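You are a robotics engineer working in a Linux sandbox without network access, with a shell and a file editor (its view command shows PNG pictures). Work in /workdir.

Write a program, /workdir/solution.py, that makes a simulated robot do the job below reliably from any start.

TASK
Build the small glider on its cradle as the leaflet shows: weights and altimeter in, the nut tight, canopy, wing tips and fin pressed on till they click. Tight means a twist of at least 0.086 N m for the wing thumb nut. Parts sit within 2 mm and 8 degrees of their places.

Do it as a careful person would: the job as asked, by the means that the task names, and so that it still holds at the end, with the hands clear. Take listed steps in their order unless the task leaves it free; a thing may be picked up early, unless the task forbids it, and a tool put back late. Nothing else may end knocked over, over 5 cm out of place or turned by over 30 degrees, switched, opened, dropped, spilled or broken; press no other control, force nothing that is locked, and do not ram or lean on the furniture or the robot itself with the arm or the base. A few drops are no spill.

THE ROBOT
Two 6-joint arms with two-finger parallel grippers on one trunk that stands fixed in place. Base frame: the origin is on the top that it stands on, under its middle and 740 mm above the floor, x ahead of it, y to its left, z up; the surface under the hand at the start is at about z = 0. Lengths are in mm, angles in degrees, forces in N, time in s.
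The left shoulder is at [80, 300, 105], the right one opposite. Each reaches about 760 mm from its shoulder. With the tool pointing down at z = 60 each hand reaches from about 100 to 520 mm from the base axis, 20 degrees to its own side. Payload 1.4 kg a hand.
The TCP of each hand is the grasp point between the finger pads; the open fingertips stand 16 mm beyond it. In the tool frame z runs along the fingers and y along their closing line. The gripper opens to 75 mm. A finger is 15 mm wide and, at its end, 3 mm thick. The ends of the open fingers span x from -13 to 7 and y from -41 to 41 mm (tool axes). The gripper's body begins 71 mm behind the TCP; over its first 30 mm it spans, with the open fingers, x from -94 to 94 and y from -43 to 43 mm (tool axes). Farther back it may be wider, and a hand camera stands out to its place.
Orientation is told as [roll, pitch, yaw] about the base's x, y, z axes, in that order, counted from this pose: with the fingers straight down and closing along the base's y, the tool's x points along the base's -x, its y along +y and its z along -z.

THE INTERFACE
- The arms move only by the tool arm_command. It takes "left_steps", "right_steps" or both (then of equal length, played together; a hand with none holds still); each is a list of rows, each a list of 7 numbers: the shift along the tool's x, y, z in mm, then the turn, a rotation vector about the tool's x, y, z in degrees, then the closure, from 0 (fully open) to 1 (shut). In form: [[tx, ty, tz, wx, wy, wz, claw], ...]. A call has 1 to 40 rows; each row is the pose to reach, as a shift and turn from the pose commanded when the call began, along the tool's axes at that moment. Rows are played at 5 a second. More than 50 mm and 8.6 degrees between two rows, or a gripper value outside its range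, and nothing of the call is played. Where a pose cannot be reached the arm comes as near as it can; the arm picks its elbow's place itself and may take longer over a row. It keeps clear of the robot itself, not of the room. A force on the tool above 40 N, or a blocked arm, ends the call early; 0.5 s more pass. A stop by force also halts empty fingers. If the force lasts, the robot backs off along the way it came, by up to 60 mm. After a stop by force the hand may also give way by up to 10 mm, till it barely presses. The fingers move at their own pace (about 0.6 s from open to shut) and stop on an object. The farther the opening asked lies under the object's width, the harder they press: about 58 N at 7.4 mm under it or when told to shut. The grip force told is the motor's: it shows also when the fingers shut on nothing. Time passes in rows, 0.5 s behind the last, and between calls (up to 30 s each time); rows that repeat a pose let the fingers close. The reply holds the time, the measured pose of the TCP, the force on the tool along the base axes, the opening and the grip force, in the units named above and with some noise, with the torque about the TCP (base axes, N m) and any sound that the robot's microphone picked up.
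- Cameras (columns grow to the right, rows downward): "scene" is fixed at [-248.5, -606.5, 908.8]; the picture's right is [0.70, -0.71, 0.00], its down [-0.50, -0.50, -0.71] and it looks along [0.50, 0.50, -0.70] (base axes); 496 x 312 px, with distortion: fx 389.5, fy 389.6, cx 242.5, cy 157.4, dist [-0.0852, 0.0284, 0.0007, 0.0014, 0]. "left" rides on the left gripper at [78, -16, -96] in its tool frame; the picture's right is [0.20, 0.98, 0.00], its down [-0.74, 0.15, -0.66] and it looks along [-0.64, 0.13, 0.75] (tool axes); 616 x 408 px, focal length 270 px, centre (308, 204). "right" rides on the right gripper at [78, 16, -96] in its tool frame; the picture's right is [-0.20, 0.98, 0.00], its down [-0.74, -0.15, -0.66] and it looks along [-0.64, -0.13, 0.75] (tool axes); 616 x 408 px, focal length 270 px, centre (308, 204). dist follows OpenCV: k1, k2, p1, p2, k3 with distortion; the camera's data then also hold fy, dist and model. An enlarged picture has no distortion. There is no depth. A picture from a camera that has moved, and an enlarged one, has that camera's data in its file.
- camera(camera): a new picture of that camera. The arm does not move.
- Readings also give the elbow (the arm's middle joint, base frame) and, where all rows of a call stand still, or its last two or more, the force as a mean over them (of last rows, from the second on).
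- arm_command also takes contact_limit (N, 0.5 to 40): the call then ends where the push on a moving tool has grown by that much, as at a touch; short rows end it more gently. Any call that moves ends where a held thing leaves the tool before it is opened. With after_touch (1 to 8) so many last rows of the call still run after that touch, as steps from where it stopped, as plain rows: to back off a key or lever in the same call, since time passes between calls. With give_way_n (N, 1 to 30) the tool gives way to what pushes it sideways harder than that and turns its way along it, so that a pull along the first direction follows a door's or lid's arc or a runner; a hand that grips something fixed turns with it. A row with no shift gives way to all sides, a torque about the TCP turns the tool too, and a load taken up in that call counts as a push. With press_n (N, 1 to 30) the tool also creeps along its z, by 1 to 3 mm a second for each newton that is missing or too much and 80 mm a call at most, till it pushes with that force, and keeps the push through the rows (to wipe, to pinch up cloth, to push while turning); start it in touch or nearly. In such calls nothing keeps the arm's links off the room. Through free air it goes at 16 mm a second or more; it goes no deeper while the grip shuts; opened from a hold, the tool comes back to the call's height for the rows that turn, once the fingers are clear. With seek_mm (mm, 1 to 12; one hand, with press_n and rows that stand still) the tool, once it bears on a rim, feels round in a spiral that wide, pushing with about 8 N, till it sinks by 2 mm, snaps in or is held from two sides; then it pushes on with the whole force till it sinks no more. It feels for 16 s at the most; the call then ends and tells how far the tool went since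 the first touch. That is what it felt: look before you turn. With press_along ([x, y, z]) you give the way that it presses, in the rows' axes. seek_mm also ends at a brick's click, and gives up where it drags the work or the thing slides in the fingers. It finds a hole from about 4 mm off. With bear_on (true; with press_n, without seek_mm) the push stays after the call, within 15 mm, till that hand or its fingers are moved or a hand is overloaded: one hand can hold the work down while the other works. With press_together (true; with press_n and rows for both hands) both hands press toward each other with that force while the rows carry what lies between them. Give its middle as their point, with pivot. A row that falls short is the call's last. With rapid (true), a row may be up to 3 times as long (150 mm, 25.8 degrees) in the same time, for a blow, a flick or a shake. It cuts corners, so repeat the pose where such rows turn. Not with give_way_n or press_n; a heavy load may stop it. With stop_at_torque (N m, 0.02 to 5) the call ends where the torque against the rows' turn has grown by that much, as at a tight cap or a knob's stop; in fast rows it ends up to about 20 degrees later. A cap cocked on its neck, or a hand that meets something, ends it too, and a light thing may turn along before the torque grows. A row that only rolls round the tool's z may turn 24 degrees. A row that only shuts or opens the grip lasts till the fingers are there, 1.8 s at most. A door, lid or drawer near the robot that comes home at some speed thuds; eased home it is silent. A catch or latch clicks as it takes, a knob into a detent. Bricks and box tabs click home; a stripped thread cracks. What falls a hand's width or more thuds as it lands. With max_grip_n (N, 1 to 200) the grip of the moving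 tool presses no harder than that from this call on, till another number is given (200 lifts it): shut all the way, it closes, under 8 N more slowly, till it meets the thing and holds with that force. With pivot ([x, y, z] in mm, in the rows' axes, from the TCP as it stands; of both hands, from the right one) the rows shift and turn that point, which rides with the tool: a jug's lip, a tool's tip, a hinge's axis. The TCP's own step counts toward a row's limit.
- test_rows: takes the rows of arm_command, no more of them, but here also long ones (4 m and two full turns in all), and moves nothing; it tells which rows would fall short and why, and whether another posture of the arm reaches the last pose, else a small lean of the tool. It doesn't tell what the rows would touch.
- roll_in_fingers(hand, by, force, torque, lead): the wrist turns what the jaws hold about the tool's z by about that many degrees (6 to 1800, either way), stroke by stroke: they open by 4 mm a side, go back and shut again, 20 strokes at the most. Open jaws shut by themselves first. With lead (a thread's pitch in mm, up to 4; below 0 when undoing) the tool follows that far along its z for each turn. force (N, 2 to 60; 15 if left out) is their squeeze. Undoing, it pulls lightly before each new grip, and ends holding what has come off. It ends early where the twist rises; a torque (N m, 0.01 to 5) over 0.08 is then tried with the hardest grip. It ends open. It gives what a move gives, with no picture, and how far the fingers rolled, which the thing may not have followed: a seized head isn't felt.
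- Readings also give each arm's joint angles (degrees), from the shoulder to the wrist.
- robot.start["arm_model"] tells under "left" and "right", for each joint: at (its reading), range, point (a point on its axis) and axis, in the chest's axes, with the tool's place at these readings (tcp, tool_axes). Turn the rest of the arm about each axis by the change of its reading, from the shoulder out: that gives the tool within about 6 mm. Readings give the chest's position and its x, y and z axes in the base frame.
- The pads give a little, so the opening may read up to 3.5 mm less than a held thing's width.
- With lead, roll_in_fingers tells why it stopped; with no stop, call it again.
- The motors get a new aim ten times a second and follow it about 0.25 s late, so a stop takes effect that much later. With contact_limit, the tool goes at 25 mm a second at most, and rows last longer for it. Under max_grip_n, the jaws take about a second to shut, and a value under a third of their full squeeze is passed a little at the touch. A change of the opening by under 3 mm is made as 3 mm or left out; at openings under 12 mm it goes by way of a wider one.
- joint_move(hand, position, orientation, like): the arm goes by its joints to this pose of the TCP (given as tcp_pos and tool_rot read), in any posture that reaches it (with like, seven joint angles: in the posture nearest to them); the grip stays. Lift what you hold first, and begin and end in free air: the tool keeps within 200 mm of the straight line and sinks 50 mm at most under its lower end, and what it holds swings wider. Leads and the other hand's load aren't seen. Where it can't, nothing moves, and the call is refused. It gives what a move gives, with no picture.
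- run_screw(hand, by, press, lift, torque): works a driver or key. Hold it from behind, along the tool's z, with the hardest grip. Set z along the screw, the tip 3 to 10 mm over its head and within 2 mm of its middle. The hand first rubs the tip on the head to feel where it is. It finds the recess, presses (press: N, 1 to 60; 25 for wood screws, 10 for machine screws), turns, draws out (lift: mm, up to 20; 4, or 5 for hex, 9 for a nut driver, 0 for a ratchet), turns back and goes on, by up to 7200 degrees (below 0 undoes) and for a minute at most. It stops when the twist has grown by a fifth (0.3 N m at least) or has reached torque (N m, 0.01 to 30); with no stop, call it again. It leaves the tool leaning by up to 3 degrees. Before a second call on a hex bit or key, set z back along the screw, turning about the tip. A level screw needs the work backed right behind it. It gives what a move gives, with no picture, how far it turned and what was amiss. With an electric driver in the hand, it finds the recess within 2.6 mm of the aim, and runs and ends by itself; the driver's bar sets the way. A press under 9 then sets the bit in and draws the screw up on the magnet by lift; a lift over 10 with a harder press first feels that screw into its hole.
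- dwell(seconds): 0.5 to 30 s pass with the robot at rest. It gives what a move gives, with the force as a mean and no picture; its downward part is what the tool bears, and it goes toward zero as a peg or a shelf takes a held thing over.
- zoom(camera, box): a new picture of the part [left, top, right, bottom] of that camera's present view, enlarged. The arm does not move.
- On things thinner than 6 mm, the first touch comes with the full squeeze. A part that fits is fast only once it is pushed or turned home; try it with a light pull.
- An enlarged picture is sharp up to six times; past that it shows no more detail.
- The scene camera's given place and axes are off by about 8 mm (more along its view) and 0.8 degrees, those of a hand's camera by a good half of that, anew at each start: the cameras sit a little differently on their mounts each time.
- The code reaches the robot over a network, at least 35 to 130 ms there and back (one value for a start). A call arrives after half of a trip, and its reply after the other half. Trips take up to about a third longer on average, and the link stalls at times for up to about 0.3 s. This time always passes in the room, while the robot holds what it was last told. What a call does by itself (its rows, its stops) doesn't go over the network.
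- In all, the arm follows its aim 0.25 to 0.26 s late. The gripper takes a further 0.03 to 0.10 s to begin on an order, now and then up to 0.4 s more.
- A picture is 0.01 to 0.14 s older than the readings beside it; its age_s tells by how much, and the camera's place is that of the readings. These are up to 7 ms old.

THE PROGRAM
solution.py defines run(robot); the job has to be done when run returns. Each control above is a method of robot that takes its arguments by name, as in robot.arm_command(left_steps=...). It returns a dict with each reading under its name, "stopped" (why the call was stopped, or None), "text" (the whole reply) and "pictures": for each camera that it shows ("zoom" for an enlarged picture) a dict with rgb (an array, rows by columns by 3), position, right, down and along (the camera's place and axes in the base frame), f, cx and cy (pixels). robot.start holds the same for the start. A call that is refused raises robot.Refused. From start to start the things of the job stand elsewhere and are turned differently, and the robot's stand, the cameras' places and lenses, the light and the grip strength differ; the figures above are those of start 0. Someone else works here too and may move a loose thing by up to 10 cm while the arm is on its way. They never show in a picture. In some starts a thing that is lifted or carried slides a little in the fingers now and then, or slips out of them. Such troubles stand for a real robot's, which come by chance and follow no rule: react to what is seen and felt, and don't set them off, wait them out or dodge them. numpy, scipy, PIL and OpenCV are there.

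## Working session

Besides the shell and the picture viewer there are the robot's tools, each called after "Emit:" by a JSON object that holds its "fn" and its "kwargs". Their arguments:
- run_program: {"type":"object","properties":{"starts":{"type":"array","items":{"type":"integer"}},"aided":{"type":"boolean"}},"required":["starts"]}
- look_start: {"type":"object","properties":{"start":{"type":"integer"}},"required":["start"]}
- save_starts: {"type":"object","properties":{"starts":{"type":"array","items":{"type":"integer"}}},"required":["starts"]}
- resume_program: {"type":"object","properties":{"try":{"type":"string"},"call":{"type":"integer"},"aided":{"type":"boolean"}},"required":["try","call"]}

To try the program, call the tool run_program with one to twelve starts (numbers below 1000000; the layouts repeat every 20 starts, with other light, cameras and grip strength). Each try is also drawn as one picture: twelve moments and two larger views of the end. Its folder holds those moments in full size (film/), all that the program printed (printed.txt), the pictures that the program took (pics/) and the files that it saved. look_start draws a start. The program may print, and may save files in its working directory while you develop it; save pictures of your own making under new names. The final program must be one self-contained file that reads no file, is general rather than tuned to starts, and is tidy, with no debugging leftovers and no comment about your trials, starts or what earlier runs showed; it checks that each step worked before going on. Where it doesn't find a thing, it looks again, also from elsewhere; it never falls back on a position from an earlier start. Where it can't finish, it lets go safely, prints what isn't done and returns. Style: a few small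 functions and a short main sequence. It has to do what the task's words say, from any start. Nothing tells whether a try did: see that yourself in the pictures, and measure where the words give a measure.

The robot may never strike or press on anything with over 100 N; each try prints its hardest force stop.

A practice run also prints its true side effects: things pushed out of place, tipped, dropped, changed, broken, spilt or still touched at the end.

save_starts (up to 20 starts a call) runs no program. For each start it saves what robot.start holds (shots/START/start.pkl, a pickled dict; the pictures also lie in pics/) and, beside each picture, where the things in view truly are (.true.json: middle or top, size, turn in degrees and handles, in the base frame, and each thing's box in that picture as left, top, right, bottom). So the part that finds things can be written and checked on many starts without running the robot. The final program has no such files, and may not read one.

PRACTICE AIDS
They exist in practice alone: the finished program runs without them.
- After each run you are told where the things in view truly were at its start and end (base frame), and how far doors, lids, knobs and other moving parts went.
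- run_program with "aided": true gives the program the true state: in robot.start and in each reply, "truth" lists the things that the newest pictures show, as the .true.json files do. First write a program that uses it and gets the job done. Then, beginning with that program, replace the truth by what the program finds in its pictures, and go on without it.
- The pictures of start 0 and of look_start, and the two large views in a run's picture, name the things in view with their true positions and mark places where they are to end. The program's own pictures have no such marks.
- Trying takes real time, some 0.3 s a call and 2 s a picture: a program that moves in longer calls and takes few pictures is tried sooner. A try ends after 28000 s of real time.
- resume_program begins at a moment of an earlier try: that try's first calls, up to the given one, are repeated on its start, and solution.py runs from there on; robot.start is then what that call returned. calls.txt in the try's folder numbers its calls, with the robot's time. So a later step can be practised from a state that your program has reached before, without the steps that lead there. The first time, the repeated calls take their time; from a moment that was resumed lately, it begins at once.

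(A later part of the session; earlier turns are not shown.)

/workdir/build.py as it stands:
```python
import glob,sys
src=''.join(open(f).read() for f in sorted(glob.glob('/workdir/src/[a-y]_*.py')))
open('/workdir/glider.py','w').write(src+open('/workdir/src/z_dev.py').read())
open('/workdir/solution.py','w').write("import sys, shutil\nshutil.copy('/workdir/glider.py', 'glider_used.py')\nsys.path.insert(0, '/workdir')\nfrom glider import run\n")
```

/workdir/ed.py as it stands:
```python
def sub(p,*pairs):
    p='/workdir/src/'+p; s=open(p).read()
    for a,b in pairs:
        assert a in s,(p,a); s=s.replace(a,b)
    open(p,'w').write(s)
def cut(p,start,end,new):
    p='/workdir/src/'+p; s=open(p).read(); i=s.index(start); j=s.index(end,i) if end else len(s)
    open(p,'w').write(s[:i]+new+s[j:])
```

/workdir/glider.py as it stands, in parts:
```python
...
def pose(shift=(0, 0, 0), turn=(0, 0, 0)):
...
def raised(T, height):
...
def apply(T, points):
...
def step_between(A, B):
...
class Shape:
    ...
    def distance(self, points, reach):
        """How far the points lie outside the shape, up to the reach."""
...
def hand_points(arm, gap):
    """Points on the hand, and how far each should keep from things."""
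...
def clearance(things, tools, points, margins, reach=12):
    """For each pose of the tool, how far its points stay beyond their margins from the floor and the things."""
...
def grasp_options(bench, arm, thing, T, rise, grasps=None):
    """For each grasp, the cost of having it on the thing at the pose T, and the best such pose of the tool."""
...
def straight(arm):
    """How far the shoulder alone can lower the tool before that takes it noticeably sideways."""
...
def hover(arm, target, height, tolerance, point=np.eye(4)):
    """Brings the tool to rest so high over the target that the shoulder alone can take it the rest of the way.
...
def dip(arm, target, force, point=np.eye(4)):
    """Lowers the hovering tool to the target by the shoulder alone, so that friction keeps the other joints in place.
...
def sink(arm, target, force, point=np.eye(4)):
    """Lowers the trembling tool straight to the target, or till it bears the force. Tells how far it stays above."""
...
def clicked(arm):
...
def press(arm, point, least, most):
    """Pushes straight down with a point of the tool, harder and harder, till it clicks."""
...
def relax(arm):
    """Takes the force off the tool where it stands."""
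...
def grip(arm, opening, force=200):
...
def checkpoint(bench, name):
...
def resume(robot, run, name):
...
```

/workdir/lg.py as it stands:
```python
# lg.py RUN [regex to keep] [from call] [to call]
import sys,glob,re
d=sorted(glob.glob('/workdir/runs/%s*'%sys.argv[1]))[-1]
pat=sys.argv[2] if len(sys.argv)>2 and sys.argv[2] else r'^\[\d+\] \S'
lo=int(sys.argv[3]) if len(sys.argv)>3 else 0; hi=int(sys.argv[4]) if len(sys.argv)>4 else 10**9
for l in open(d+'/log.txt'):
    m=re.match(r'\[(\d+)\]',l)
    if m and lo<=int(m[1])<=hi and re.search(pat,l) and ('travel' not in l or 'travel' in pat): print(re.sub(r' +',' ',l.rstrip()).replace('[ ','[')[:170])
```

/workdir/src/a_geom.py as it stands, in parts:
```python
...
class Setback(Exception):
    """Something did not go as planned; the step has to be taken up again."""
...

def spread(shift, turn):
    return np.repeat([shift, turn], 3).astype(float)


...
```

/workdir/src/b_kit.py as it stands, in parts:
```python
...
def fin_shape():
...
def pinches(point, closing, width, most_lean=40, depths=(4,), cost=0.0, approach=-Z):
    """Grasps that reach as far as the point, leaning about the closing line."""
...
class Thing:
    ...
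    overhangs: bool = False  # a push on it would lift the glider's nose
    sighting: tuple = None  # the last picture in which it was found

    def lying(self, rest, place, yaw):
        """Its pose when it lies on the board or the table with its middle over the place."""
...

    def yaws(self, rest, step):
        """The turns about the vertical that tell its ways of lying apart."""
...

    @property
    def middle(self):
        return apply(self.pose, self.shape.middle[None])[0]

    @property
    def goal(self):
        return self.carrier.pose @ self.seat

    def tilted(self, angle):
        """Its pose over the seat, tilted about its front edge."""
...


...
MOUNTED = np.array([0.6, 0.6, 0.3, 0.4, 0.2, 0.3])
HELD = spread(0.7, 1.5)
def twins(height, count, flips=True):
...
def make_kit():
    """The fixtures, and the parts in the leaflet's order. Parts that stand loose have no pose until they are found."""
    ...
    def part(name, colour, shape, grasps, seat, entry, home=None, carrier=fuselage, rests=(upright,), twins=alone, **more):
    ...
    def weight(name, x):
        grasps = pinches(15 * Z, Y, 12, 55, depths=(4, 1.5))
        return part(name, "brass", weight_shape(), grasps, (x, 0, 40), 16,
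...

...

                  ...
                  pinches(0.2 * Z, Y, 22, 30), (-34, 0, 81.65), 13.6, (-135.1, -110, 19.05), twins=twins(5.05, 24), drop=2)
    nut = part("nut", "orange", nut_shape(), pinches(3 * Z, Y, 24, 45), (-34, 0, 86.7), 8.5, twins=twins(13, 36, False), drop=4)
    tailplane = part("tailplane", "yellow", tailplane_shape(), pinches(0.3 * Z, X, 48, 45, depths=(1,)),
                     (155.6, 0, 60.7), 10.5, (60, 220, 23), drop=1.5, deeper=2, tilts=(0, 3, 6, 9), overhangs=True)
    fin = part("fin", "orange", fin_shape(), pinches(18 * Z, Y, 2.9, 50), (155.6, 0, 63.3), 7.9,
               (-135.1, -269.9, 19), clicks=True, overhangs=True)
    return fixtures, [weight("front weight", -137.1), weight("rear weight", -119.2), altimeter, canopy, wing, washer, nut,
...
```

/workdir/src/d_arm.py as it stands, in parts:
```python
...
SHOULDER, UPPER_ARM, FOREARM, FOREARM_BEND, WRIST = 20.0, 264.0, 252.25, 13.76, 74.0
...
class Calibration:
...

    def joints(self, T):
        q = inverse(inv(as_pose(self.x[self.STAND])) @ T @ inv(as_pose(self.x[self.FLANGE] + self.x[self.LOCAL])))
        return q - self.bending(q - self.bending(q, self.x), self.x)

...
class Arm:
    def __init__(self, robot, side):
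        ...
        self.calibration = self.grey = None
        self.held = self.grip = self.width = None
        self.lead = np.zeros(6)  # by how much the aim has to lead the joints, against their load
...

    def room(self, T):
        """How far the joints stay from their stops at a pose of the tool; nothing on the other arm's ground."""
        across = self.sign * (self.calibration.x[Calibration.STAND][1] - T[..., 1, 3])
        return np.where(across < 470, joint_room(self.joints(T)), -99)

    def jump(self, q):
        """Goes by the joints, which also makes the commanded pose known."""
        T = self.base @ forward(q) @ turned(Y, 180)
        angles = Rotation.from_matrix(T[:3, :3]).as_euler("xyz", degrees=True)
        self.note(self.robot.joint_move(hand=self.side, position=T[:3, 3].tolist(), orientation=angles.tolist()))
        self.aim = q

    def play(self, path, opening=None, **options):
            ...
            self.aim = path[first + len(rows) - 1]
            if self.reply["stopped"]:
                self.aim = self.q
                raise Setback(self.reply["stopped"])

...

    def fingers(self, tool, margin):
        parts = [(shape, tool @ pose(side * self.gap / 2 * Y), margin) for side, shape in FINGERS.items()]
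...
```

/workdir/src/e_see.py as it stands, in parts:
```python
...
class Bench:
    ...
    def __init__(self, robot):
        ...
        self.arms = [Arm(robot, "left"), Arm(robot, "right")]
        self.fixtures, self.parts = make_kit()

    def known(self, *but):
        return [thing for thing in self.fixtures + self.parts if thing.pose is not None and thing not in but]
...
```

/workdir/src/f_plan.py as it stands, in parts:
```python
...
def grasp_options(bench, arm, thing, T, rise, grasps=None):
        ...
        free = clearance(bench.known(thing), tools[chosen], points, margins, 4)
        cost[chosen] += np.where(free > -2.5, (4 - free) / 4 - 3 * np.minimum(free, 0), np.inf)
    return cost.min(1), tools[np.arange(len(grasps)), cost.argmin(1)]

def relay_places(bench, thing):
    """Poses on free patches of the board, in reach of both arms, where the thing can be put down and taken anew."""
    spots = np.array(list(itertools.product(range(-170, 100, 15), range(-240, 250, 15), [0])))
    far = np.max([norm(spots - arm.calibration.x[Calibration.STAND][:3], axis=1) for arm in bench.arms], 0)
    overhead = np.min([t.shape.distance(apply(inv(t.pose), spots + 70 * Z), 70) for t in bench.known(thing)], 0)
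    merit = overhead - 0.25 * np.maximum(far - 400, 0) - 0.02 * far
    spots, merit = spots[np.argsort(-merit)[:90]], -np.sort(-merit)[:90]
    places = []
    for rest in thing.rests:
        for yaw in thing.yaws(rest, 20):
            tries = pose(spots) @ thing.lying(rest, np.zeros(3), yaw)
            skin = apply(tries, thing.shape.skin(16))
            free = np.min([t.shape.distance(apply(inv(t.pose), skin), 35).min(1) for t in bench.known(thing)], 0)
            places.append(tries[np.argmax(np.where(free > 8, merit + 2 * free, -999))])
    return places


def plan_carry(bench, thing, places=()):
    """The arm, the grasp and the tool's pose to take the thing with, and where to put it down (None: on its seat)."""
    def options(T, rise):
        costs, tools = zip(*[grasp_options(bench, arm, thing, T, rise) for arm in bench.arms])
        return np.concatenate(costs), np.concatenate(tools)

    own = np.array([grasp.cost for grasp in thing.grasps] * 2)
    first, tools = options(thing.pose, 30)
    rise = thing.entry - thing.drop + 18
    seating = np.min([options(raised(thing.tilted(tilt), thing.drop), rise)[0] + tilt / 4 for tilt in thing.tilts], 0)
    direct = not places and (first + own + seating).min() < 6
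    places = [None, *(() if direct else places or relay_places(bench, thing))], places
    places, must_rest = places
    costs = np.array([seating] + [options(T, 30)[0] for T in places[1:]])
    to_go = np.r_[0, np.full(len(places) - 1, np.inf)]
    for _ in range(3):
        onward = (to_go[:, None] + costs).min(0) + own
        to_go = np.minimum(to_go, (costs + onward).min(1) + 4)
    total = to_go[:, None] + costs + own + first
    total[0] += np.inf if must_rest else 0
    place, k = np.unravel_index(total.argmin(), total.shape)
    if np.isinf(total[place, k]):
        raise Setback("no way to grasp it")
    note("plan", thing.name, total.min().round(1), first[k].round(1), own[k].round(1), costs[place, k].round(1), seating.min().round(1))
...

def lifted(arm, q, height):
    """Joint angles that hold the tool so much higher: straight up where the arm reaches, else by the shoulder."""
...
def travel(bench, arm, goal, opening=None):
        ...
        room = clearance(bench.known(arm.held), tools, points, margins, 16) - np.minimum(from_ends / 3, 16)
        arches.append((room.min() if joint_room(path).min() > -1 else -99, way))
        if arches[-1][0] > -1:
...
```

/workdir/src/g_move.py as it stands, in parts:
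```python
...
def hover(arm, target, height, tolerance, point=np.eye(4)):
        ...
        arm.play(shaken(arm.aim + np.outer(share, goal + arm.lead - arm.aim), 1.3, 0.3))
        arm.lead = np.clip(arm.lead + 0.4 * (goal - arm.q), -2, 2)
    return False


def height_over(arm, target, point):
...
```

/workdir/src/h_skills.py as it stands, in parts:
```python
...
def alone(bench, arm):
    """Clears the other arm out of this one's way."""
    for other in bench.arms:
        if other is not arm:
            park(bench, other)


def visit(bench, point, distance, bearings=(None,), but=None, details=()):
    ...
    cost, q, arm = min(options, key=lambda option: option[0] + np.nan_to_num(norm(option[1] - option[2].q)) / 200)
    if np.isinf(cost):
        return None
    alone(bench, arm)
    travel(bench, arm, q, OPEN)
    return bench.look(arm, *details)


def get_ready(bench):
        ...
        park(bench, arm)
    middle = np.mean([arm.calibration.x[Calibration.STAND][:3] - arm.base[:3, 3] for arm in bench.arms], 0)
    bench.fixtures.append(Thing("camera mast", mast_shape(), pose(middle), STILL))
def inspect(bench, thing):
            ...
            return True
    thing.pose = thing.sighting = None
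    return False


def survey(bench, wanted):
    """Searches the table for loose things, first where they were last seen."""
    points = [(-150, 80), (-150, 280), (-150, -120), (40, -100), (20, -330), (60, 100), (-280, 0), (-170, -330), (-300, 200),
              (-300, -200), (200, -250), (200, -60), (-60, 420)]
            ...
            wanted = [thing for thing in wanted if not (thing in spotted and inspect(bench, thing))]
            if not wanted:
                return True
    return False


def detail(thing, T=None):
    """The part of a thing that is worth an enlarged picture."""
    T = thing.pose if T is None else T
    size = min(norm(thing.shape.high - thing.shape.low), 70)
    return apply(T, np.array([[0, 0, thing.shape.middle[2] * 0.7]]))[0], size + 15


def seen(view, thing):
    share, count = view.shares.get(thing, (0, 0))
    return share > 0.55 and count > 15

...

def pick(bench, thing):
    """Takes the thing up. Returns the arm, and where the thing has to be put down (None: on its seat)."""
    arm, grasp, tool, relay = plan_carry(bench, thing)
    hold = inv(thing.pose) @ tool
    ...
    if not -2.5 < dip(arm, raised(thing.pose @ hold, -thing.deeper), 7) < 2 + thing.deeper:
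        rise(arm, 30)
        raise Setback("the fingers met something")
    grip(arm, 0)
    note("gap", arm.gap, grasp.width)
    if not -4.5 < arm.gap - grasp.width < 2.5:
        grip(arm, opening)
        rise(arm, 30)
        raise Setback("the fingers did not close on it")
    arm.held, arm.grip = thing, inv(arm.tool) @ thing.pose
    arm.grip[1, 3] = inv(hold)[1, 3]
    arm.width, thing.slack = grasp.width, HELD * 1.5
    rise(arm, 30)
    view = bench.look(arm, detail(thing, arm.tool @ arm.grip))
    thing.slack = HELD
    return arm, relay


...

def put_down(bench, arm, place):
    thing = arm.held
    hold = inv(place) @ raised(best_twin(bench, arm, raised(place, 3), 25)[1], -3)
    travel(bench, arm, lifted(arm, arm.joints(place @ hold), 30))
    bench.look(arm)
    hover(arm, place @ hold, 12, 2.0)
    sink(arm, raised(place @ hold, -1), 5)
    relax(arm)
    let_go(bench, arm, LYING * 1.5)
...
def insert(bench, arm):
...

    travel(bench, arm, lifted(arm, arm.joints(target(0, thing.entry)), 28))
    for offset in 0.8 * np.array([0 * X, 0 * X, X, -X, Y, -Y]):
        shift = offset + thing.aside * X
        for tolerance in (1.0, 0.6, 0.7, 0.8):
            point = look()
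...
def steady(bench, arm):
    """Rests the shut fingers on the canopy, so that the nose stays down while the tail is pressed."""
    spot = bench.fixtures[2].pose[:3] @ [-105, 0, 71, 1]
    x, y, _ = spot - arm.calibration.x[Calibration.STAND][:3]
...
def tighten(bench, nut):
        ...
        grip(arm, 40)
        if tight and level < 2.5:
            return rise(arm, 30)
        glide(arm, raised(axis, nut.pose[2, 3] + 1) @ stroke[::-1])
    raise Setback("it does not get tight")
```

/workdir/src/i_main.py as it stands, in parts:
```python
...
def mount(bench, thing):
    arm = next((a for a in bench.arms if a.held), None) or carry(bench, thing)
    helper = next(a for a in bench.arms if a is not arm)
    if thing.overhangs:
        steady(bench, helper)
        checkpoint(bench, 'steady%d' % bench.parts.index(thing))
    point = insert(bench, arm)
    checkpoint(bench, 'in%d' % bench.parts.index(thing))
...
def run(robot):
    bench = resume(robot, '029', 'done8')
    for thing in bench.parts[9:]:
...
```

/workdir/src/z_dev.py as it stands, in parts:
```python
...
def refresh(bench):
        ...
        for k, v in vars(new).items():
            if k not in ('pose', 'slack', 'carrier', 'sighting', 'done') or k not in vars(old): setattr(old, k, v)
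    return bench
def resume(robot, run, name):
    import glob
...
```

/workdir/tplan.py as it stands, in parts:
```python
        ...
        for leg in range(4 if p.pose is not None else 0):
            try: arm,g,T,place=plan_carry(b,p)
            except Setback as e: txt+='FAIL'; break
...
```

```bash
cd /workdir; cat > e.py <<'EOF'
from ed import *
cut('d_arm.py','    def room(self, T):','    def jump(','''    def room(self, T):
        """How far the arm stays from its joints' stops and from itself at a pose of the tool; not on the other's ground."""
        q, T = self.joints(T), inv(as_pose(self.calibration.x[Calibration.STAND])) @ T
        bearing, slope = np.radians(q[..., 0]), np.radians(q[..., 1])
        outward = np.multiply.outer(np.cos(bearing), X) + np.multiply.outer(np.sin(bearing), Y)
        shoulder = SHOULDER * outward
        elbow = shoulder + UPPER_ARM * (np.sin(slope)[..., None] * outward + np.cos(slope)[..., None] * Z)
        camera, body = T[..., :3, :] @ self.mount[:, 3], T[..., :3, :] @ [-44, 0, -90, 1]
        gaps = off_line(camera, -105 * Z, 0 * Z) - 90, off_line(camera, shoulder, elbow) - 55, off_line(body, shoulder, elbow) - 136
        return np.where(-self.sign * T[..., 1, 3] < 470, np.fmin(joint_room(q), np.min(gaps, 0) / 2), -99)

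''')
sub('a_geom.py',('''def spread(''','''def off_line(point, a, b):
    """The distance from the stretch between a and b."""
    share = np.clip(((point - a) * (b - a)).sum(-1) / ((b - a) ** 2).sum(-1), 0, 1)
    return norm(point - a - share[..., None] * (b - a), axis=-1)


def spread('''))
sub('d_arm.py',('''            if self.reply["stopped"]:
                self.aim = self.q
                raise Setback(self.reply["stopped"])''','''            if self.reply["stopped"] or "out of reach" in self.reply["text"]:
                self.aim = self.q
                raise Setback(self.reply["stopped"] or "the arm fell short")'''))
sub('f_plan.py',('''arches.append((room.min() if joint_room(path).min() > -1 else -99, way))''',
'''arches.append((room.min() + min(arm.room(tools).min(), 0) if joint_room(path).min() > -1 else -999, way))'''))
sub('g_move.py',('''        arm.lead = np.clip(arm.lead + 0.4 * (goal - arm.q), -2, 2)
    return False''','''        arm.lead = np.clip(arm.lead + 0.4 * (goal - arm.q), -2, 2)
    if norm(miss(arm, target, point)[:2]) > 8:
        raise Setback("the hand does not get there")
    return False'''))
sub('h_skills.py',('''target(0, thing.entry)), 28))
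''','''target(0, thing.entry)), 28))
    if thing.overhangs:
        steady(bench, bench.other(arm))
'''),('''    for other in bench.arms:
        if other is not arm:
            park(bench, other)
''','''    park(bench, bench.other(arm))
'''))
sub('e_see.py',('''    def known(''','''    def other(self, arm):
        return self.arms[arm is self.arms[0]]

    def known('''))
sub('i_main.py',('''    helper = next(a for a in bench.arms if a is not arm)
    if thing.overhangs:
        steady(bench, helper)
        checkpoint(bench, 'steady%d' % bench.parts.index(thing))
''','''    helper = bench.other(arm)
'''),("resume(robot, '029', 'done8')","resume(robot, '030', 'held9_0')"))
EOF
python e.py; python build.py; (python tplan.py 0 1 2 3 4 5 6 7 8 9 > /tmp/a.txt &  python tplan.py 10 11 12 13 14 15 16 17 18 19 > /tmp/b.txt; wait; cat /tmp/a.txt /tmp/b.txt)
```

```text
0 [363. -50.] fron:l5 rear:r0 alti:l10 cano:r0 wing:r10 wash:r10 nut:r10 gree:l5 red :r0 tail:r40 fin:FAIL 3s
1 [ 413. -100.] fron: rear: alti:l35 cano:r20 wing:r10 wash:r10 nut:r10 gree:l10 red :r0 tail:r45 fin:r30 1s
2 [ 413. -100.] fron:l45 rear:r0 alti:l15 cano:l0>r0 wing:r10 wash:r10 nut:r15 gree:l10 red :r0 tail:r45 fin:r30 3s
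3 [ 413. -100.] fron: rear: alti:r20 cano:l25 wing:r10 wash:r10 nut:l25 gree:l10 red :r0 tail:r45 fin:r30 1s
4 [ 413. -100.] fron: rear: alti:l25 cano:r20 wing:r10 wash:r10 nut:r20 gree:l10 red :r0 tail:r45 fin:r30 1s
5 [413.   0.] fron:l5 rear: alti:l10 cano:l0>l10 wing:r20 wash:l15 nut:FAIL gree:l0 red :r0 tail:l20>r30 fin:r45 3s
6 [363. -50.] fron:FAIL rear: alti:l25 cano:l5 wing:r10 wash:r10 nut:r10 gree:l5 red :r0 tail:r40 fin:FAIL 3s
7 [363. -50.] fron: rear: alti:l10 cano:l15 wing:r10 wash:r10 nut:r10 gree:l5 red :r0 tail:r40 fin:FAIL 1s
8 [413.   0.] fron: rear: alti:l10 cano:l15 wing:r20 wash:l15 nut:r10 gree:l0 red :r0 tail:l20>r30 fin:r45 2s
9 [ 413. -100.] fron: rear: alti:r10 cano:l5>r0 wing:r10 wash:r10 nut:r10 gree:l10 red :r0 tail:r45 fin:r30 1s
10 [ 413. -150.] fron:r0 rear:r0 alti:r20 cano:l25 wing:r0 wash:r5 nut: gree:l15 red :r0 tail:r35 fin:r30 2s
11 [ 413. -100.] fron: rear: alti:l25 cano:l10 wing:r10 wash:r10 nut:r10 gree:l10 red :r0 tail:r45 fin:r30 1s
12 [ 413. -100.] fron: rear: alti:l25 cano:r20 wing:r10 wash:r10 nut:r10 gree:l10 red :r0 tail:r45 fin:r30 1s
13 [ 363. -100.] fron: rear: alti: cano:l10 wing:r5 wash:r5 nut:FAIL gree:l5 red :r0 tail:r30 fin:r5>r25 1s
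14 [ 363. -100.] fron:r0 rear:r45 alti:l10 cano:r0 wing:r5 wash:r5 nut:r5 gree:l5 red :r0 tail:r30 fin:r5>r25 4s
15 [ 413. -150.] fron: rear: alti:r20 cano:r5 wing:r0 wash:r5 nut: gree:l15 red :r0 tail:r35 fin:r30 0s
16 [ 363. -100.] fron:r0 rear:r0 alti:l20 cano:r0 wing:r5 wash:r5 nut:r10 gree:l5 red :r0 tail:r30 fin:r5>r25 2s
17 [413.   0.] fron:l5 rear:l5 alti:l10 cano:l25>r10 wing:r20 wash:l15 nut:FAIL gree:l0 red :r0 tail:l20>r30 fin:r45 4s
18 [363. -50.] fron:r0 rear: alti:r5 cano:l10 wing:r10 wash:r10 nut:l15 gree:l5 red :r0 tail:r40 fin:FAIL 2s
19 [363. -50.] fron:l5 rear: alti:l40 cano:r5 wing:r10 wash:r10 nut:r10 gree:l5 red :r0 tail:r40 fin:FAIL 2s
```

```bash
cd /workdir; cat > e.py <<'EOF'
from ed import *
sub('b_kit.py',('''    fin = part("fin", "orange", fin_shape(), pinches(18 * Z, Y, 2.9, 50), (155.6, 0, 63.3), 7.9,
''','''    fin = part("fin", "orange", fin_shape(), pinches(18 * Z, Y, 2.9, 50) + pinches(2 * X + 36 * Z, Y, 2.9, 50, cost=1), (155.6, 0, 63.3), 7.9,
'''))
EOF
python e.py; python build.py; python tplan.py 0 6 13; python - <<'EOF'
from tplan import *
for s in (6,5,13,17):
    b,F=setup(s)
    print(s,F,[(p.name,(p.middle+F).round(0).tolist(), p.pose[:3,2].round(1).tolist()) for p in b.parts[:7] if p.pose is not None and ('weight' in p.name or p.name=='nut')])
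EOF
```

```text
0 [363. -50.] fron:l5 rear:r0 alti:l10 cano:r0 wing:r10 wash:r10 nut:r10 gree:l5 red :r0 tail:r40 fin:r5>r30 3s
6 [363. -50.] fron:FAIL rear: alti:l25 cano:l5 wing:r10 wash:r10 nut:r10 gree:l5 red :r0 tail:r40 fin:r5>r30 3s
13 [ 363. -100.] fron: rear: alti: cano:l10 wing:r5 wash:r5 nut:FAIL gree:l5 red :r0 tail:r30 fin:r0>r25 2s
6 [363. -50.   0.] [('front weight', [143.0, 218.0, 6.0], [1.0, 0.0, 0.0]), ('nut', [380.0, -332.0, 15.0], [0.0, 0.0, 1.0])]
5 [413.   0.   0.] [('front weight', [240.0, 124.0, 22.0], [0.0, 0.0, 1.0]), ('nut', [543.0, 43.0, 15.0], [0.0, 0.0, 1.0])]
13 [ 363. -100.    0.] [('nut', [320.0, -182.0, 15.0], [0.0, 0.0, 1.0])]
17 [413.   0.   0.] [('front weight', [285.0, 312.0, 22.0], [0.0, 0.0, 1.0]), ('rear weight', [222.0, 218.0, 22.0], [0.0, 0.0, 1.0]), ('nut', [381.0, -77.0, 15.0], [0.0, 0.0, 1.0])]
```

```bash
cd /workdir; cat > e.py <<'EOF'
from ed import *
sub('b_kit.py',('pinches(15 * Z, Y, 12, 55, depths=(4, 1.5))','pinches(15 * Z, Y, 12, 90, depths=(4, 1.5))'))
EOF
python e.py; python build.py; python tplan.py 6 2 14; python - <<'EOF'
from tplan import *
b,F=setup(5)
for p in b.parts[:6]: p.pose=p.goal
nut=b.parts[6]
for arm in b.arms:
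    tools=nut.pose@nut.twins@np.array([g.tool for g in nut.grasps])[:,None]
    room=np.minimum(arm.room(tools),arm.room(raised(tools,30)))
    i=np.argwhere(room>3); print(arm.side,len(i))
    T=tools[room>3]
    pts,m=hand_points(arm,32)
    free=clearance(b.known(nut),T,pts,m,4)
    for k in np.argsort(-free)[:4]:
        print(i[k],free[k].round(1),T[k][:3,2],T[k][:3,1],arm.joints(T[k]).round(0),[(t.name,clearance([t],T[k][None],pts,m,4).round(1)) for t in b.known(nut) if clearance([t],T[k][None],pts,m,4)<0])
    c,_=grasp_options(b,arm,nut,raised(nut.goal,nut.drop),22); print(c.round(1))
EOF
```

```text
6 [363. -50.] fron:l85>r40 rear: alti:l25 cano:l5 wing:r10 wash:r10 nut:r10 gree:l5 red :r0 tail:r40 fin:r5>r30 5s
2 [ 413. -100.] fron:l45 rear:r0 alti:l15 cano:l0>r0 wing:r10 wash:r10 nut:r15 gree:l10 red :r0 tail:r45 fin:r30 5s
14 [ 363. -100.] fron:r0 rear:r45 alti:l10 cano:r0 wing:r5 wash:r5 nut:r5 gree:l5 red :r0 tail:r30 fin:r0>r25 5s
left 154
[1 3] -2.6 [ 0.23 -0.6  -0.77] [0.93 0.36 0.  ] [-22.  44.  70.  36. 118.  40.] [('board', array([-2.])), ('leaflet', array([-2.6]))]
[20 21] -2.6 [ 0.23 -0.6  -0.77] [0.93 0.36 0.  ] [-22.  44.  70.  36. 118.  40.] [('board', array([-2.])), ('leaflet', array([-2.6]))]
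[20 22] -4.7 [ 0.33 -0.55 -0.77] [0.86 0.52 0.  ] [-23.  41.  77.  28. 112.  29.] [('board', array([-4.7]))]
[1 4] -4.7 [ 0.33 -0.55 -0.77] [0.86 0.52 0.  ] [-23.  41.  77.  28. 112.  29.] [('board', array([-4.7]))]
[0.6 0.5 0.4 0.3 0.2 0.1 0.1 1.5 inf inf 1.6 0.9 0.2 0.1 0.2 0.3 0.4 0.5 0.6 0.6 0.5 0.4 0.3 0.2 0.1 0.1 1.5 inf inf 1.6 0.9 0.2 0.1 0.2 0.3 0.4 0.5 0.6]
right 50
[ 2 16] -5.1 [ 0.28  0.5  -0.82] [-0.87  0.48  0.  ] [ 32.  57.  45.  46.  74. -24.] [('board', array([-2.2])), ('fuselage', array([-5.1]))]
[21 34] -5.1 [ 0.28  0.5  -0.82] [-0.87  0.48  0.  ] [ 32.  57.  45.  46.  74. -24.] [('board', array([-2.2])), ('fuselage', array([-5.1]))]
[21 33] -5.2 [ 0.36  0.45 -0.82] [-0.78  0.63  0.  ] [ 33.  55.  51.  41.  80. -15.] [('board', array([-5.2])), ('fuselage', array([-4.5]))]
[ 2 15] -5.2 [ 0.36  0.45 -0.82] [-0.78  0.63  0.  ] [ 33.  55.  51.  41.  80. -15.] [('board', array([-5.2])), ('fuselage', array([-4.5]))]
[0.6 0.5 0.4 0.3 0.2 0.1 0.1 1.5 inf inf 1.6 0.9 0.2 0.1 0.2 0.3 0.4 0.5 0.6 0.6 0.5 0.4 0.3 0.2 0.1 0.1 1.5 inf inf 1.6 0.9 0.2 0.1 0.2 0.3 0.4 0.5 0.6]
```

```bash
cd /workdir; cat > e.py <<'EOF'
from ed import *
sub('f_plan.py',('free > -2.5','free > -3.5'))
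cut('f_plan.py','def relay_places','def lifted(','''def relay_places(bench, thing):
    """Poses on free patches of the board, in reach of both arms, where the thing can be put down and taken anew."""
    things = bench.known(thing) + [Thing("wing to come", bench.wing.shape, bench.wing.goal)]
    spots = np.array(list(itertools.product(range(-170, 100, 15), range(-240, 250, 15), [0])))
    far = np.max([norm(spots - arm.stand, axis=1) for arm in bench.arms], 0)
    overhead = np.min([t.shape.distance(apply(inv(t.pose), spots + 70 * Z), 70) for t in things], 0)
    merit = overhead - 0.25 * np.maximum(far - 400, 0) - 0.02 * far
    spots, merit = spots[np.argsort(-merit)[:90]], -np.sort(-merit)[:90]
    places = []
    for rest in thing.rests:
        for yaw in thing.yaws(rest, 20):
            tries = pose(spots) @ thing.lying(rest, np.zeros(3), yaw)
            skin = apply(tries, thing.shape.skin(16))
            free = np.min([t.shape.distance(apply(inv(t.pose), skin), 35).min(1) for t in things], 0)
            places.append(tries[np.argmax(np.where(free > 8, merit + 2 * free, -999))])
    return places


def plan_carry(bench, thing, to_seat):
    """The arm, the grasp and the tool's pose to take the thing with, and where to put it down (None: on its seat)."""
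    def options(T, rise):
        costs, tools = zip(*[grasp_options(bench, arm, thing, T, rise) for arm in bench.arms])
        return np.concatenate(costs), np.concatenate(tools)

    own = np.array([grasp.cost for grasp in thing.grasps] * 2)
    first, tools = options(thing.pose, 30)
    rise = thing.entry - thing.drop + 18
    seating = np.min([options(raised(thing.tilted(tilt), thing.drop), rise)[0] + tilt / 4 for tilt in thing.tilts], 0)
    places = [None] if to_seat and (first + own + seating).min() < 6 else [None, *relay_places(bench, thing)]
    costs = np.array([seating] + [options(T, 30)[0] for T in places[1:]])
    to_go = np.r_[0, np.full(len(places) - 1, np.inf)]
    for _ in range(3):
        onward = (to_go[:, None] + costs).min(0) + own
        to_go = np.minimum(to_go, (costs + onward).min(1) + 4)
    total = to_go[:, None] + costs + own + first
    total[0] += 0 if to_seat else np.inf
    place, k = np.unravel_index(total.argmin(), total.shape)
    if np.isinf(total[place, k]):
        raise Setback("there is no way to grasp it")
    note("plan", thing.name, total.min().round(1), first[k].round(1), own[k].round(1), costs[place, k].round(1), seating.min().round(1), place)
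    return bench.arms[k // len(thing.grasps)], thing.grasps[k % len(thing.grasps)], tools[k], places[place]


''')
sub('d_arm.py',('''    def joints(self, T):
        return self.calibration.joints(T)
''','''    @property
    def stand(self):
        return self.calibration.x[Calibration.STAND][:3]

    def joints(self, T):
        return self.calibration.joints(T)
'''),
('''    def fingers(self''','''    def holds(self, width):
        return max(width - 4.5, 0.4) < self.gap < width + 2.5

    def fingers(self'''),
('self.held = self.grip = self.width = None','self.held = self.grip = self.width = self.relay = None'))
sub('e_see.py',('''        self.fixtures, self.parts = make_kit()
''','''        self.fixtures, self.parts = make_kit()
        self.canopy, self.wing, self.nut = (self.parts[k] for k in (3, 4, 6))
'''))
sub('b_kit.py',('''    sighting: tuple''','''    proud: float = 0.0  # how far above its seat it rests till it is screwed down
    placed: bool = False
    done: bool = False
    sighting: tuple'''),('twins(13, 36, False), drop=4)','twins(13, 36, False), drop=4, proud=4.8)'))
sub('h_skills.py',('arm.calibration.x[Calibration.STAND][:3]','arm.stand'),
('bench.fixtures[2].pose[:3] @ [-105, 0, 71, 1]','bench.canopy.pose[:3] @ [8, 0, 20, 1]'),
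('''def survey(bench, wanted):
    """Searches the table for loose things, first where they were last seen."""
    points = [(-150, 80)''','''def survey(bench, wanted, *hints):
    """Searches the table for loose things, first round the hints."""
    points = [*hints, (-150, 80)'''),
('''            if not wanted:
                return True
    return False
''','''            if not wanted:
                return
    raise Setback("the %s is not to be found" % wanted[0].name)


def locate(bench, thing):
    """Makes sure by a close look where the thing is, and searches for it if it is gone."""
    if thing.pose is not None:
        view = visit(bench, thing.middle, 210, but=thing, details=[detail(thing)])
        if view and seen(view, thing):
            return
    hints = [] if thing.pose is None else [thing.middle[:2]]
    thing.pose, thing.sighting, thing.placed = None, None, False
    survey(bench, [thing], *hints)
'''),
('''def pick(bench, thing):
    """Takes the thing up. Returns the arm, and where the thing has to be put down (None: on its seat)."""
    arm, grasp, tool, relay = plan_carry(bench, thing)''','''def pick(bench, thing, to_seat):
    arm, grasp, tool, relay = plan_carry(bench, thing, to_seat)'''),
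('''        rise(arm, 30)
        raise Setback("the fingers met''','''        raise Setback("the fingers met'''),
('''    if not -4.5 < arm.gap - grasp.width < 2.5:
        grip(arm, opening)
        rise(arm, 30)
''','''    if not arm.holds(grasp.width):
'''),
('''    arm.held, arm.grip = thing, inv(arm.tool) @ thing.pose
''','''    arm.held, arm.grip, arm.relay, arm.heard = thing, inv(arm.tool) @ thing.pose, relay, ""
'''),
('''    view = bench.look(arm, detail(thing, arm.tool @ arm.grip))
    thing.slack = HELD
    return arm, relay
''','''    bench.look(arm, detail(thing, arm.tool @ arm.grip))
    thing.slack = HELD
'''),
('''def put_down(bench, arm, place):
    thing = arm.held
''','''def put_down(bench, arm):
    thing, place = arm.held, arm.relay
'''),
('''    hover(arm, place @ hold, 12, 2.0)
    sink(arm, raised(place @ hold, -1), 5)
''','''    hover(arm, place @ hold, min(straight(arm), 10), 2.0)
    dip(arm, raised(place @ hold, -1.5), 5)
'''),
('''    thing.sighting = None


def insert''','''    thing.sighting = None
    if not seen(bench.look(arm, detail(thing)), thing):
        raise Setback("it did not stay where it was put down")


def insert'''),
('''    if np.isinf(cost):
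        raise Setback("it cannot be placed as it is held")''','''    if cost > 12:
        arm.relay = min(relay_places(bench, thing), key=lambda place: best_twin(bench, arm, raised(place, 3), 25)[0])
        raise Setback("it cannot be placed as it is held")'''),
('''        if tight and level < 2.5:
            return rise(arm, 30)
''','''        if tight and level < 2.5:
            nut.done = True
            return rise(arm, 30)
'''))
open('/workdir/src/i_main.py','w').write('''

# ----------------------------------------------------------------------------------------------------------- the job

SEATED = np.array([0.5, 0.5, 1.5, 1, 1, 2])


def mount(bench, arm):
    """Sets the held part on its seat, presses it home if it clicks, and lets go."""
    thing = arm.held
    point = insert(bench, arm)
    checkpoint(bench, 'in%d' % bench.parts.index(thing))
    if thing.clicks:
        press(arm, point, 6, 36)
        if not clicked(arm):
            raise Setback("it does not click")
    relax(arm)
    let_go(bench, arm, SEATED)
    thing.pose, thing.placed = raised(thing.goal, thing.proud), True
    if thing.overhangs:
        withdraw(bench.other(arm))
    if not seen(bench.look(arm, detail(thing)), thing):
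        locate(bench, thing)


def finish(bench, thing):
    """Checks that a placed part sits on its seat, and screws the nut down."""
    off = step_between(raised(thing.goal, thing.proud), thing.pose)
    note('seated', off)
    if thing is bench.nut and norm(off[:2]) < 3:
        tighten(bench, thing)
    elif norm(off[:2]) < 2.5 and off[2] < 2.5:
        thing.done = True
    else:
        thing.placed = False
        raise Setback("it does not sit in its place")
    thing.slack = MOUNTED


def withdraw(arm):
    relax(arm)
    if not arm.held:
        grip(arm, min(arm.gap + 2 * SPARE, OPEN))
    rise(arm, 30)


def recover(bench, thing):
    """Frees the hands after a setback, and finds out where the part is now."""
    for arm in bench.arms:
        if arm.held and (clicked(arm) or not arm.holds(arm.width)):
            thing.pose, thing.slack, thing.placed, arm.held = arm.tool @ arm.grip, SEATED, clicked(arm), None
        if arm.tool[2, 3] < 150:
            withdraw(arm)
        arm.jump(arm.q)
        arm.lead = np.zeros(6)
    if not bench.holder(thing):
        locate(bench, thing)


def advance(bench, thing, to_seat):
    """Takes the next step with a part."""
    arm = bench.holder(thing)
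    if thing.placed:
        finish(bench, thing)
    elif not arm:
        pick(bench, thing, to_seat)
    elif arm.relay is None:
        mount(bench, arm)
    else:
        put_down(bench, arm)


def pursue(bench, thing, reached, to_seat=True):
    """Works on a part till the aim is reached, and takes the work up again after setbacks."""
    upset, setbacks = False, 0
    for step in range(30):
        if reached():
            return
        try:
            if upset:
                recover(bench, thing)
            upset = False
            advance(bench, thing, to_seat)
            checkpoint(bench, 'p%d_%d%s' % (bench.parts.index(thing), step, '' if to_seat else 'x'))
        except (Setback, bench.robot.Refused) as trouble:
            print(f"{thing.name}: {trouble}")
            note("SETBACK", thing.name, trouble)
            upset, setbacks = True, setbacks + 1
            if setbacks > 5:
                break
    raise Setback(f"giving up on the {thing.name}")


def clear_of_wing(bench, thing):
    """Whether a loose thing can still be grasped once the wing is on."""
    above = apply(inv(bench.wing.goal), thing.middle[None] + 60 * Z)
    return not bench.holder(thing) and bench.wing.shape.distance(above, 60)[0] > 40


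def leave(bench):
    """Puts down what is still held, and takes the hands away."""
    for arm in bench.arms:
        try:
            if arm.held:
                withdraw(arm)
                arm.relay = min(relay_places(bench, arm.held), key=lambda T: best_twin(bench, arm, raised(T, 3), 25)[0])
                put_down(bench, arm)
            park(bench, arm)
        except (Setback, bench.robot.Refused) as trouble:
            print(f"{arm.side} hand: {trouble}")


def run(robot):
    bench = START(robot)
    try:
        if not bench.fixtures[3:]:
            get_ready(bench)
            checkpoint(bench, 'ready')
            survey(bench, [thing for thing in bench.parts if thing.pose is None])
            checkpoint(bench, 'survey')
        for thing in bench.parts:
            if thing is bench.wing and not thing.done:
                pursue(bench, bench.nut, lambda: clear_of_wing(bench, bench.nut), to_seat=False)
            pursue(bench, thing, lambda: thing.done)
    except (Setback, robot.Refused) as trouble:
        print(trouble)
    leave(bench)
    missing = [thing.name for thing in bench.parts if not thing.done]
    print("Not done: " + ", ".join(missing) if missing else "The glider is built.")
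''')
sub('e_see.py',('''    def known(''','''    def holder(self, thing):
        return next((arm for arm in self.arms if arm.held is thing), None)

    def known('''))
sub('z_dev.py',("'sighting', 'done')","'sighting', 'done', 'placed')"),
('''def resume(''','''def START(robot):
    spec = open('/workdir/resume.txt').read().split()
    if not spec: return Bench(robot)
    bench = resume(robot, *spec[:2])
    exec(' '.join(spec[2:]), globals(), dict(bench=bench))
    return bench
def resume('''),
('''    return bench
def START''','''    bench.canopy, bench.wing, bench.nut = (bench.parts[k] for k in (3, 4, 6))
    return bench
def START'''))
EOF
python e.py; python build.py; sed -i 's/plan_carry(b,p)/plan_carry(b,p,True)/' tplan.py; python tplan.py 5 0
echo "030 held9_0 [setattr(t,'done',True) for t in bench.parts[:9]]; bench.arms[1].relay=None" > resume.txt
```

```text
5 [413.   0.] fron:l5 rear: alti:l10 cano:l0>l10 wing:r20 wash:l15 nut:l40 gree:l0 red :r0 tail:l20>r30 fin:r45 3s
0 [363. -50.] fron:l5 rear:r0 alti:l10 cano:r0 wing:r10 wash:r10 nut:r10 gree:l5 red :r0 tail:r40 fin:r5>r30 3s
```

Emit:
{"fn": "resume_program", "kwargs": {"try": "runs/030_start0", "call": 585}}

```text
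start 0: the program ran to its end; ended at 1169 s after 151 calls; force stops 0; side effects: none; picture: runs/032_start0/film.png
truly, at the start (base frame, mm): brass nose weight middle [149.0, -9.0, 13.0], turned 120.0 degrees; brass nose weight middle [352.0, 239.0, 22.0], turned 31.0 degrees; altimeter middle [297.0, 216.0, 22.0], turned 158.0 degrees; yellow wing middle [443.0, -315.0, 29.0], turned -90.0 degrees; black wing washer middle [228.0, -160.0, 22.0], turned -90.0 degrees; tailplane middle [423.0, 170.0, 25.0], turned -90.0 degrees; teal canopy middle [225.0, 24.0, 20.0], turned 65.0 degrees; wing thumb nut middle [347.0, -355.0, 16.0], turned 64.0 degrees; green wing tip middle [298.0, 322.0, 38.0], turned -90.0 degrees; red wing tip middle [298.0, -437.0, 38.0], turned -90.0 degrees; orange fin middle [231.0, -320.0, 53.0], turned -90.0 degrees; small glider leaflet middle [589.0, 265.0, 142.0], turned -90.0 degrees; white fuselage middle [363.0, -50.0, 65.0], turned -90.0 degrees; glider rigging board middle [423.0, -20.0, 37.0], turned -90.0 degrees; orange t-shirt middle [522.0, -640.0, 35.0], its own corners (two of the hem, then the upper outer ends) [[441.0, -635.0, 2.0], [517.0, -617.0, 1.0], [538.0, -738.0, 1.0], [461.0, -567.0, 3.0]], the middle of its top edge [614.0, -693.0, 2.0], 17% lying open; red terry cloth middle [277.0, -647.0, 20.0], its own corners [[267.0, -621.0, 3.0], [381.0, -622.0, 3.0], [390.0, -650.0, 3.0], [195.0, -580.0, 3.0]], 26% lying open
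truly, at the end (base frame, mm): yellow wing middle [323.0, -50.0, 80.0], turned -89.0 degrees; black wing washer middle [329.0, -51.0, 84.0], turned -149.0 degrees; tailplane middle [518.0, -50.0, 65.0], turned -90.0 degrees; teal canopy middle [250.0, -50.0, 63.0], turned -90.0 degrees; wing thumb nut middle [329.0, -50.0, 93.0], turned -18.0 degrees; green wing tip middle [320.0, 159.0, 97.0], turned -89.0 degrees; red wing tip middle [327.0, -260.0, 97.0], turned -89.0 degrees; orange fin middle [527.0, -144.0, 34.0], turned 95.0 degrees; white fuselage middle [363.0, -50.0, 65.0], turned -90.0 degrees; red terry cloth middle [277.0, -647.0, 20.0], its own corners [[267.0, -621.0, 3.0], [381.0, -622.0, 3.0], [390.0, -650.0, 3.0], [195.0, -580.0, 3.0]], 26% lying open; small glider leaflet middle [589.0, 265.0, 142.0], turned -90.0 degrees; glider rigging board middle [423.0, -20.0, 37.0], turned -90.0 degrees; orange t-shirt middle [522.0, -640.0, 35.0], its own corners (two of the hem, then the upper outer ends) [[441.0, -635.0, 2.0], [517.0, -617.0, 1.0], [538.0, -738.0, 1.0], [461.0, -567.0, 3.0]], the middle of its top edge [614.0, -693.0, 2.0], 17% lying open
The glider is built.
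real 254 s, cpu 10 s
```

```bash
cd /workdir; python lg.py 032 '^\[\d+\] \S|look|press|sink' 585 760 | cut -c1-150
```

```text
[585] seat [(np.float64(0.7), 0), (np.float64(0.7), 3), (np.float64(0.7), 6), (np.float64(0.7), 9)]
[588] look #108 l trust 0.87 [0.7 0.8 -0.2 -0.1 -0.1 0.3]
[595] press 9 [0.3 2.7 12.8] [-102.39 -3.74 74.99]
[597] look #109 r trust 0.94 [-0.2 0.8 -0.6 -0. 0.1 0.1] tailp:0.98/316 grip [-0. -0.1 0. 0.4 0.1 -0.1]
[601] look #110 r trust 0.91 [0.6 0.4 0.6 0. -0.1 0. ] tailp:0.96/375 grip [-0. 0. 0. 0. -0.1 -0.1]
[605] sink above 4.4 push 0.0 [-0.1 0.3 -4.4 -0. -0.6 0.1] [1.1 1.3 1. ] [-0.11 0.69 -0.07 -0.05 -0.03 -0.07]
[606] sink above 2.4 push 0.0 [-0.1 -1.1 -2.4 -0.7 -0. -0.2] [3.2 0.1 3.6] [-0.01 0.66 0.34 -0.3 0.74 0.11]
[607] sink above 2.0 push 0.0 [0.5 -2.2 -2. -0.8 0.1 -0.1] [1.2 -0.4 0.6] [-0.14 1. -0.4 0.38 0.75 -0.17]
[608] sink above 1.0 push 2.5 [0. -1.2 -1. -0.6 -0.1 0.2] [3.2 0.6 5.8] [-0.06 1.68 0.32 0.87 1.64 -0.41]
[609] sink above -0.6 push 5.0 [0.2 -0.9 0.6 -0.4 -0.2 0.2] [-2.4 -1.1 5.9] [-0.1 2.53 0.62 1.6 2.53 -0.45]
[611] look #111 r trust 0.89 [0.8 -0.5 2.6 0.3 -0.1 -0.1] tailp:0.94/324 grip [-0.1 -0. 0.2 0. -0.1 -0.1]
[611] insert [0.6 0.94 3.85 0.77 -0.21 -0.26]
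[611] CHECKPOINT in9
[619] look #112 r trust 0.95 [0.2 -0.9 -2.3 -0.3 -0. -0. ]
[619] CHECKPOINT p9_0
[619] seated [0.19 0.76 -0.02 -0.16 -0.38 -0.2 ]
[619] CHECKPOINT p9_1
[619] plan fin 6.9 0.4 1.0 0.0 0.2 18
[623] look #113 r trust 0.91 [1.4 0.8 -0.3 -0.1 0.1 -0.1]
[626] look #114 r trust 0.87 [-0.5 0. -0.5 -0.1 0.2 -0.1] wing:0.64/47
[631] gap 2.2 2.9
[634] look #115 r trust 0.80 [1.4 -0.1 -0.8 -0.3 0.1 -0.3] board:0.69/91 fin:0.99/298 grip [0.7 -0.1 0.8 -0.3 0.2 0. ]
[634] CHECKPOINT p10_0
[637] look #116 r trust 0.86 [-1.1 -0.8 -0.1 0.3 -0.4 0.1] wing:0.60/88 fin:0.95/79 grip [-0.2 -0.1 -0. -0.3 0.1 0.3]
[644] look #117 r trust 0.95 [-1.4 1.1 -0.3 0.1 -0. 0.1] wing:0.68/48
[644] CHECKPOINT p10_1
[644] plan fin 1.4 0.2 1.0 0.2 0.2 0
[647] look #118 r trust 0.91 [0.9 -0.7 0.5 -0. 0.2 -0.1] fusel:0.65/41
[653] look #119 r trust 0.89 [-0.8 0.6 0.5 0.1 0. 0. ] fusel:0.66/30
[658] gap 2.2 2.9
[661] look #120 r trust 0.86 [-0.1 -0.3 -0.2 -0. -0.1 0. ] fusel:0.45/85 fin:1.00/222 grip [-0.9 -0.6 1. 0.1 -0.9 0. ]
[661] CHECKPOINT p10_2
[661] seat [(np.float64(0.2), 0)]
[664] look #121 l trust 0.87 [0.2 0.2 -0.6 -0. 0.1 0. ]
[676] press 9 [-1. 0.8 8.3] [-102.4 -2.94 74.62]
[678] look #122 r trust 0.95 [-0.4 -1.5 1.5 0.3 -0.2 -0. ] fin:0.99/226 grip [0.1 -0. 0.3 0.2 0.7 -0. ]
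[683] look #123 r trust 0.96 [-0. 2.2 -0.8 -0.1 0. 0.2] fin:1.00/219 grip [0.1 0.1 -0.1 -0.5 -0. 0.3]
[687] look #124 r trust 0.96 [0.2 -0. 0. -0. -0. 0. ] fin:1.00/219 grip [0.1 -0. -0. 0. 0.2 -0.1]
[690] sink above 5.3 push 0.0 [0.4 -0. -5.3 0.2 -0.4 -0.3] [-2.3 -0.9 1.6] [-0.18 1.29 -0.66 0.27 0.08 0.08]
[691] sink above 4.9 push 0.0 [0. -0.6 -4.9 -0.1 0.3 -0.2] [2.1 0. 5.9] [-0.22 1.08 0.66 -0.63 0.1 0.17]
[692] sink above 4.3 push 2.5 [-0.2 0.3 -4.3 0.1 0.2 0. ] [-0.5 -1.1 4.9] [-0.17 1.88 0.83 0.47 -0.32 -0.02]
[693] sink above 3.5 push 5.0 [-0.2 0.2 -3.5 0.1 -0. 0.1] [-0.2 0.5 8.6] [-0.14 2.44 1.93 0.87 -0.45 -0.03]
[695] look #125 r trust 0.96 [0.2 0.1 1.7 -0. -0.2 -0.1] fin:0.99/218 grip [-0. 0.1 -0.3 -0.4 -0.2 -0. ]
[695] insert [0.55 0.06 5.73 0.35 -0.47 0.13]
[698] look #126 r trust 0.96 [-0.2 0.2 -1.8 -0. 0.2 -0. ] fin:1.00/220 grip [0.2 -0.1 -0.1 0.3 0.4 0.1]
[702] sink above 5.8 push 0.0 [1. 0. -5.8 0.7 -1.7 0.1] [-3.4 -1.8 0.4] [-0.17 1.11 0.33 -0.31 0.08 -0.06]
[703] sink above 5.1 push 0.0 [0.6 0.2 -5.1 0.3 -0.1 -0.2] [2.8 2.7 6.6] [-0.22 0.6 1.88 -1.75 -0.06 0.14]
[704] sink above 4.4 push 2.5 [1.1 0.1 -4.4 -0. -0.1 -0.2] [-1.5 -1.2 4.9] [-0.17 2.08 0.74 0.28 -0.05 0.13]
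[705] sink above 3.9 push 5.0 [1.1 0.1 -3.9 -0. -0.4 -0.3] [-3.4 -1.8 5.9] [-0.09 2.46 2.26 0.39 -0.05 0.22]
[706] sink above 3.6 push 7.5 [1.3 -0.3 -3.6 -0. -0.2 -0.1] [1.6 1.1 11.5] [-0.2 3.64 2.27 1.51 -0.48 -0.03]
[708] look #127 r trust 0.96 [0.3 -0.5 1.9 0.1 -0.3 -0.1] fin:0.97/220 grip [-0. 0.2 -0.3 -0.4 -0.5 -0.4]
[708] insert [-0.71 0.05 6.05 0.38 -0.56 0.59]
[711] look #128 r trust 0.94 [-0.4 0.8 -1.8 -0.1 0.3 0. ] fin:0.99/220 grip [0.1 -0.2 -0. 0.5 0.2 0.4]
[717] look #129 r trust 0.95 [0.5 -1.1 -0.1 -0. -0.1 -0.1] fin:1.00/219 grip [0.1 0. 0. 0. 0.2 0.1]
[720] sink above 5.5 push 0.0 [-1.4 1. -5.5 0. -0.2 0.2] [0.1 -0.7 0.2] [-0.09 1.16 -0.72 0.5 0.1 0.03]
[721] sink above 0.5 push 0.0 [-1.9 -0.2 -0.5 0.2 0.2 0. ] [4.5 2.5 5.4] [-0.16 0.43 0.84 -0.32 -0.17 0.08]
[723] look #130 r trust 0.96 [-0.1 -0.5 -0.1 -0.1 0. -0.1] fin:0.97/219 grip [-0. 0.3 -0.1 -0.6 -0.2 -0.6]
[723] insert [1.99 -0.13 0.47 0.11 -0.37 0.68]
[723] CHECKPOINT in10
[724] press 6 [-2.1 -1.6 5.6] [156.64 -0.51 62.7 ]
[725] press 9 [-2.8 -1.8 7.7] [156.28 -0.67 61.62]
[726] REPLY arm_command {'heard': 'snap'} ['heard: snap']
[726] press 12 [0.9 0. 14.1] [155.79 -0.18 60.03]
[734] look #131 r trust 0.96 [0.5 -1.2 0.2 0.2 -0. -0.1]
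[734] CHECKPOINT p10_3
[734] seated [0.28 0. 0.26 0.22 0.53 0.73]
[734] CHECKPOINT p10_4
[736] REPLY arm_command {'heard': 'pop'} ['heard: pop']
```

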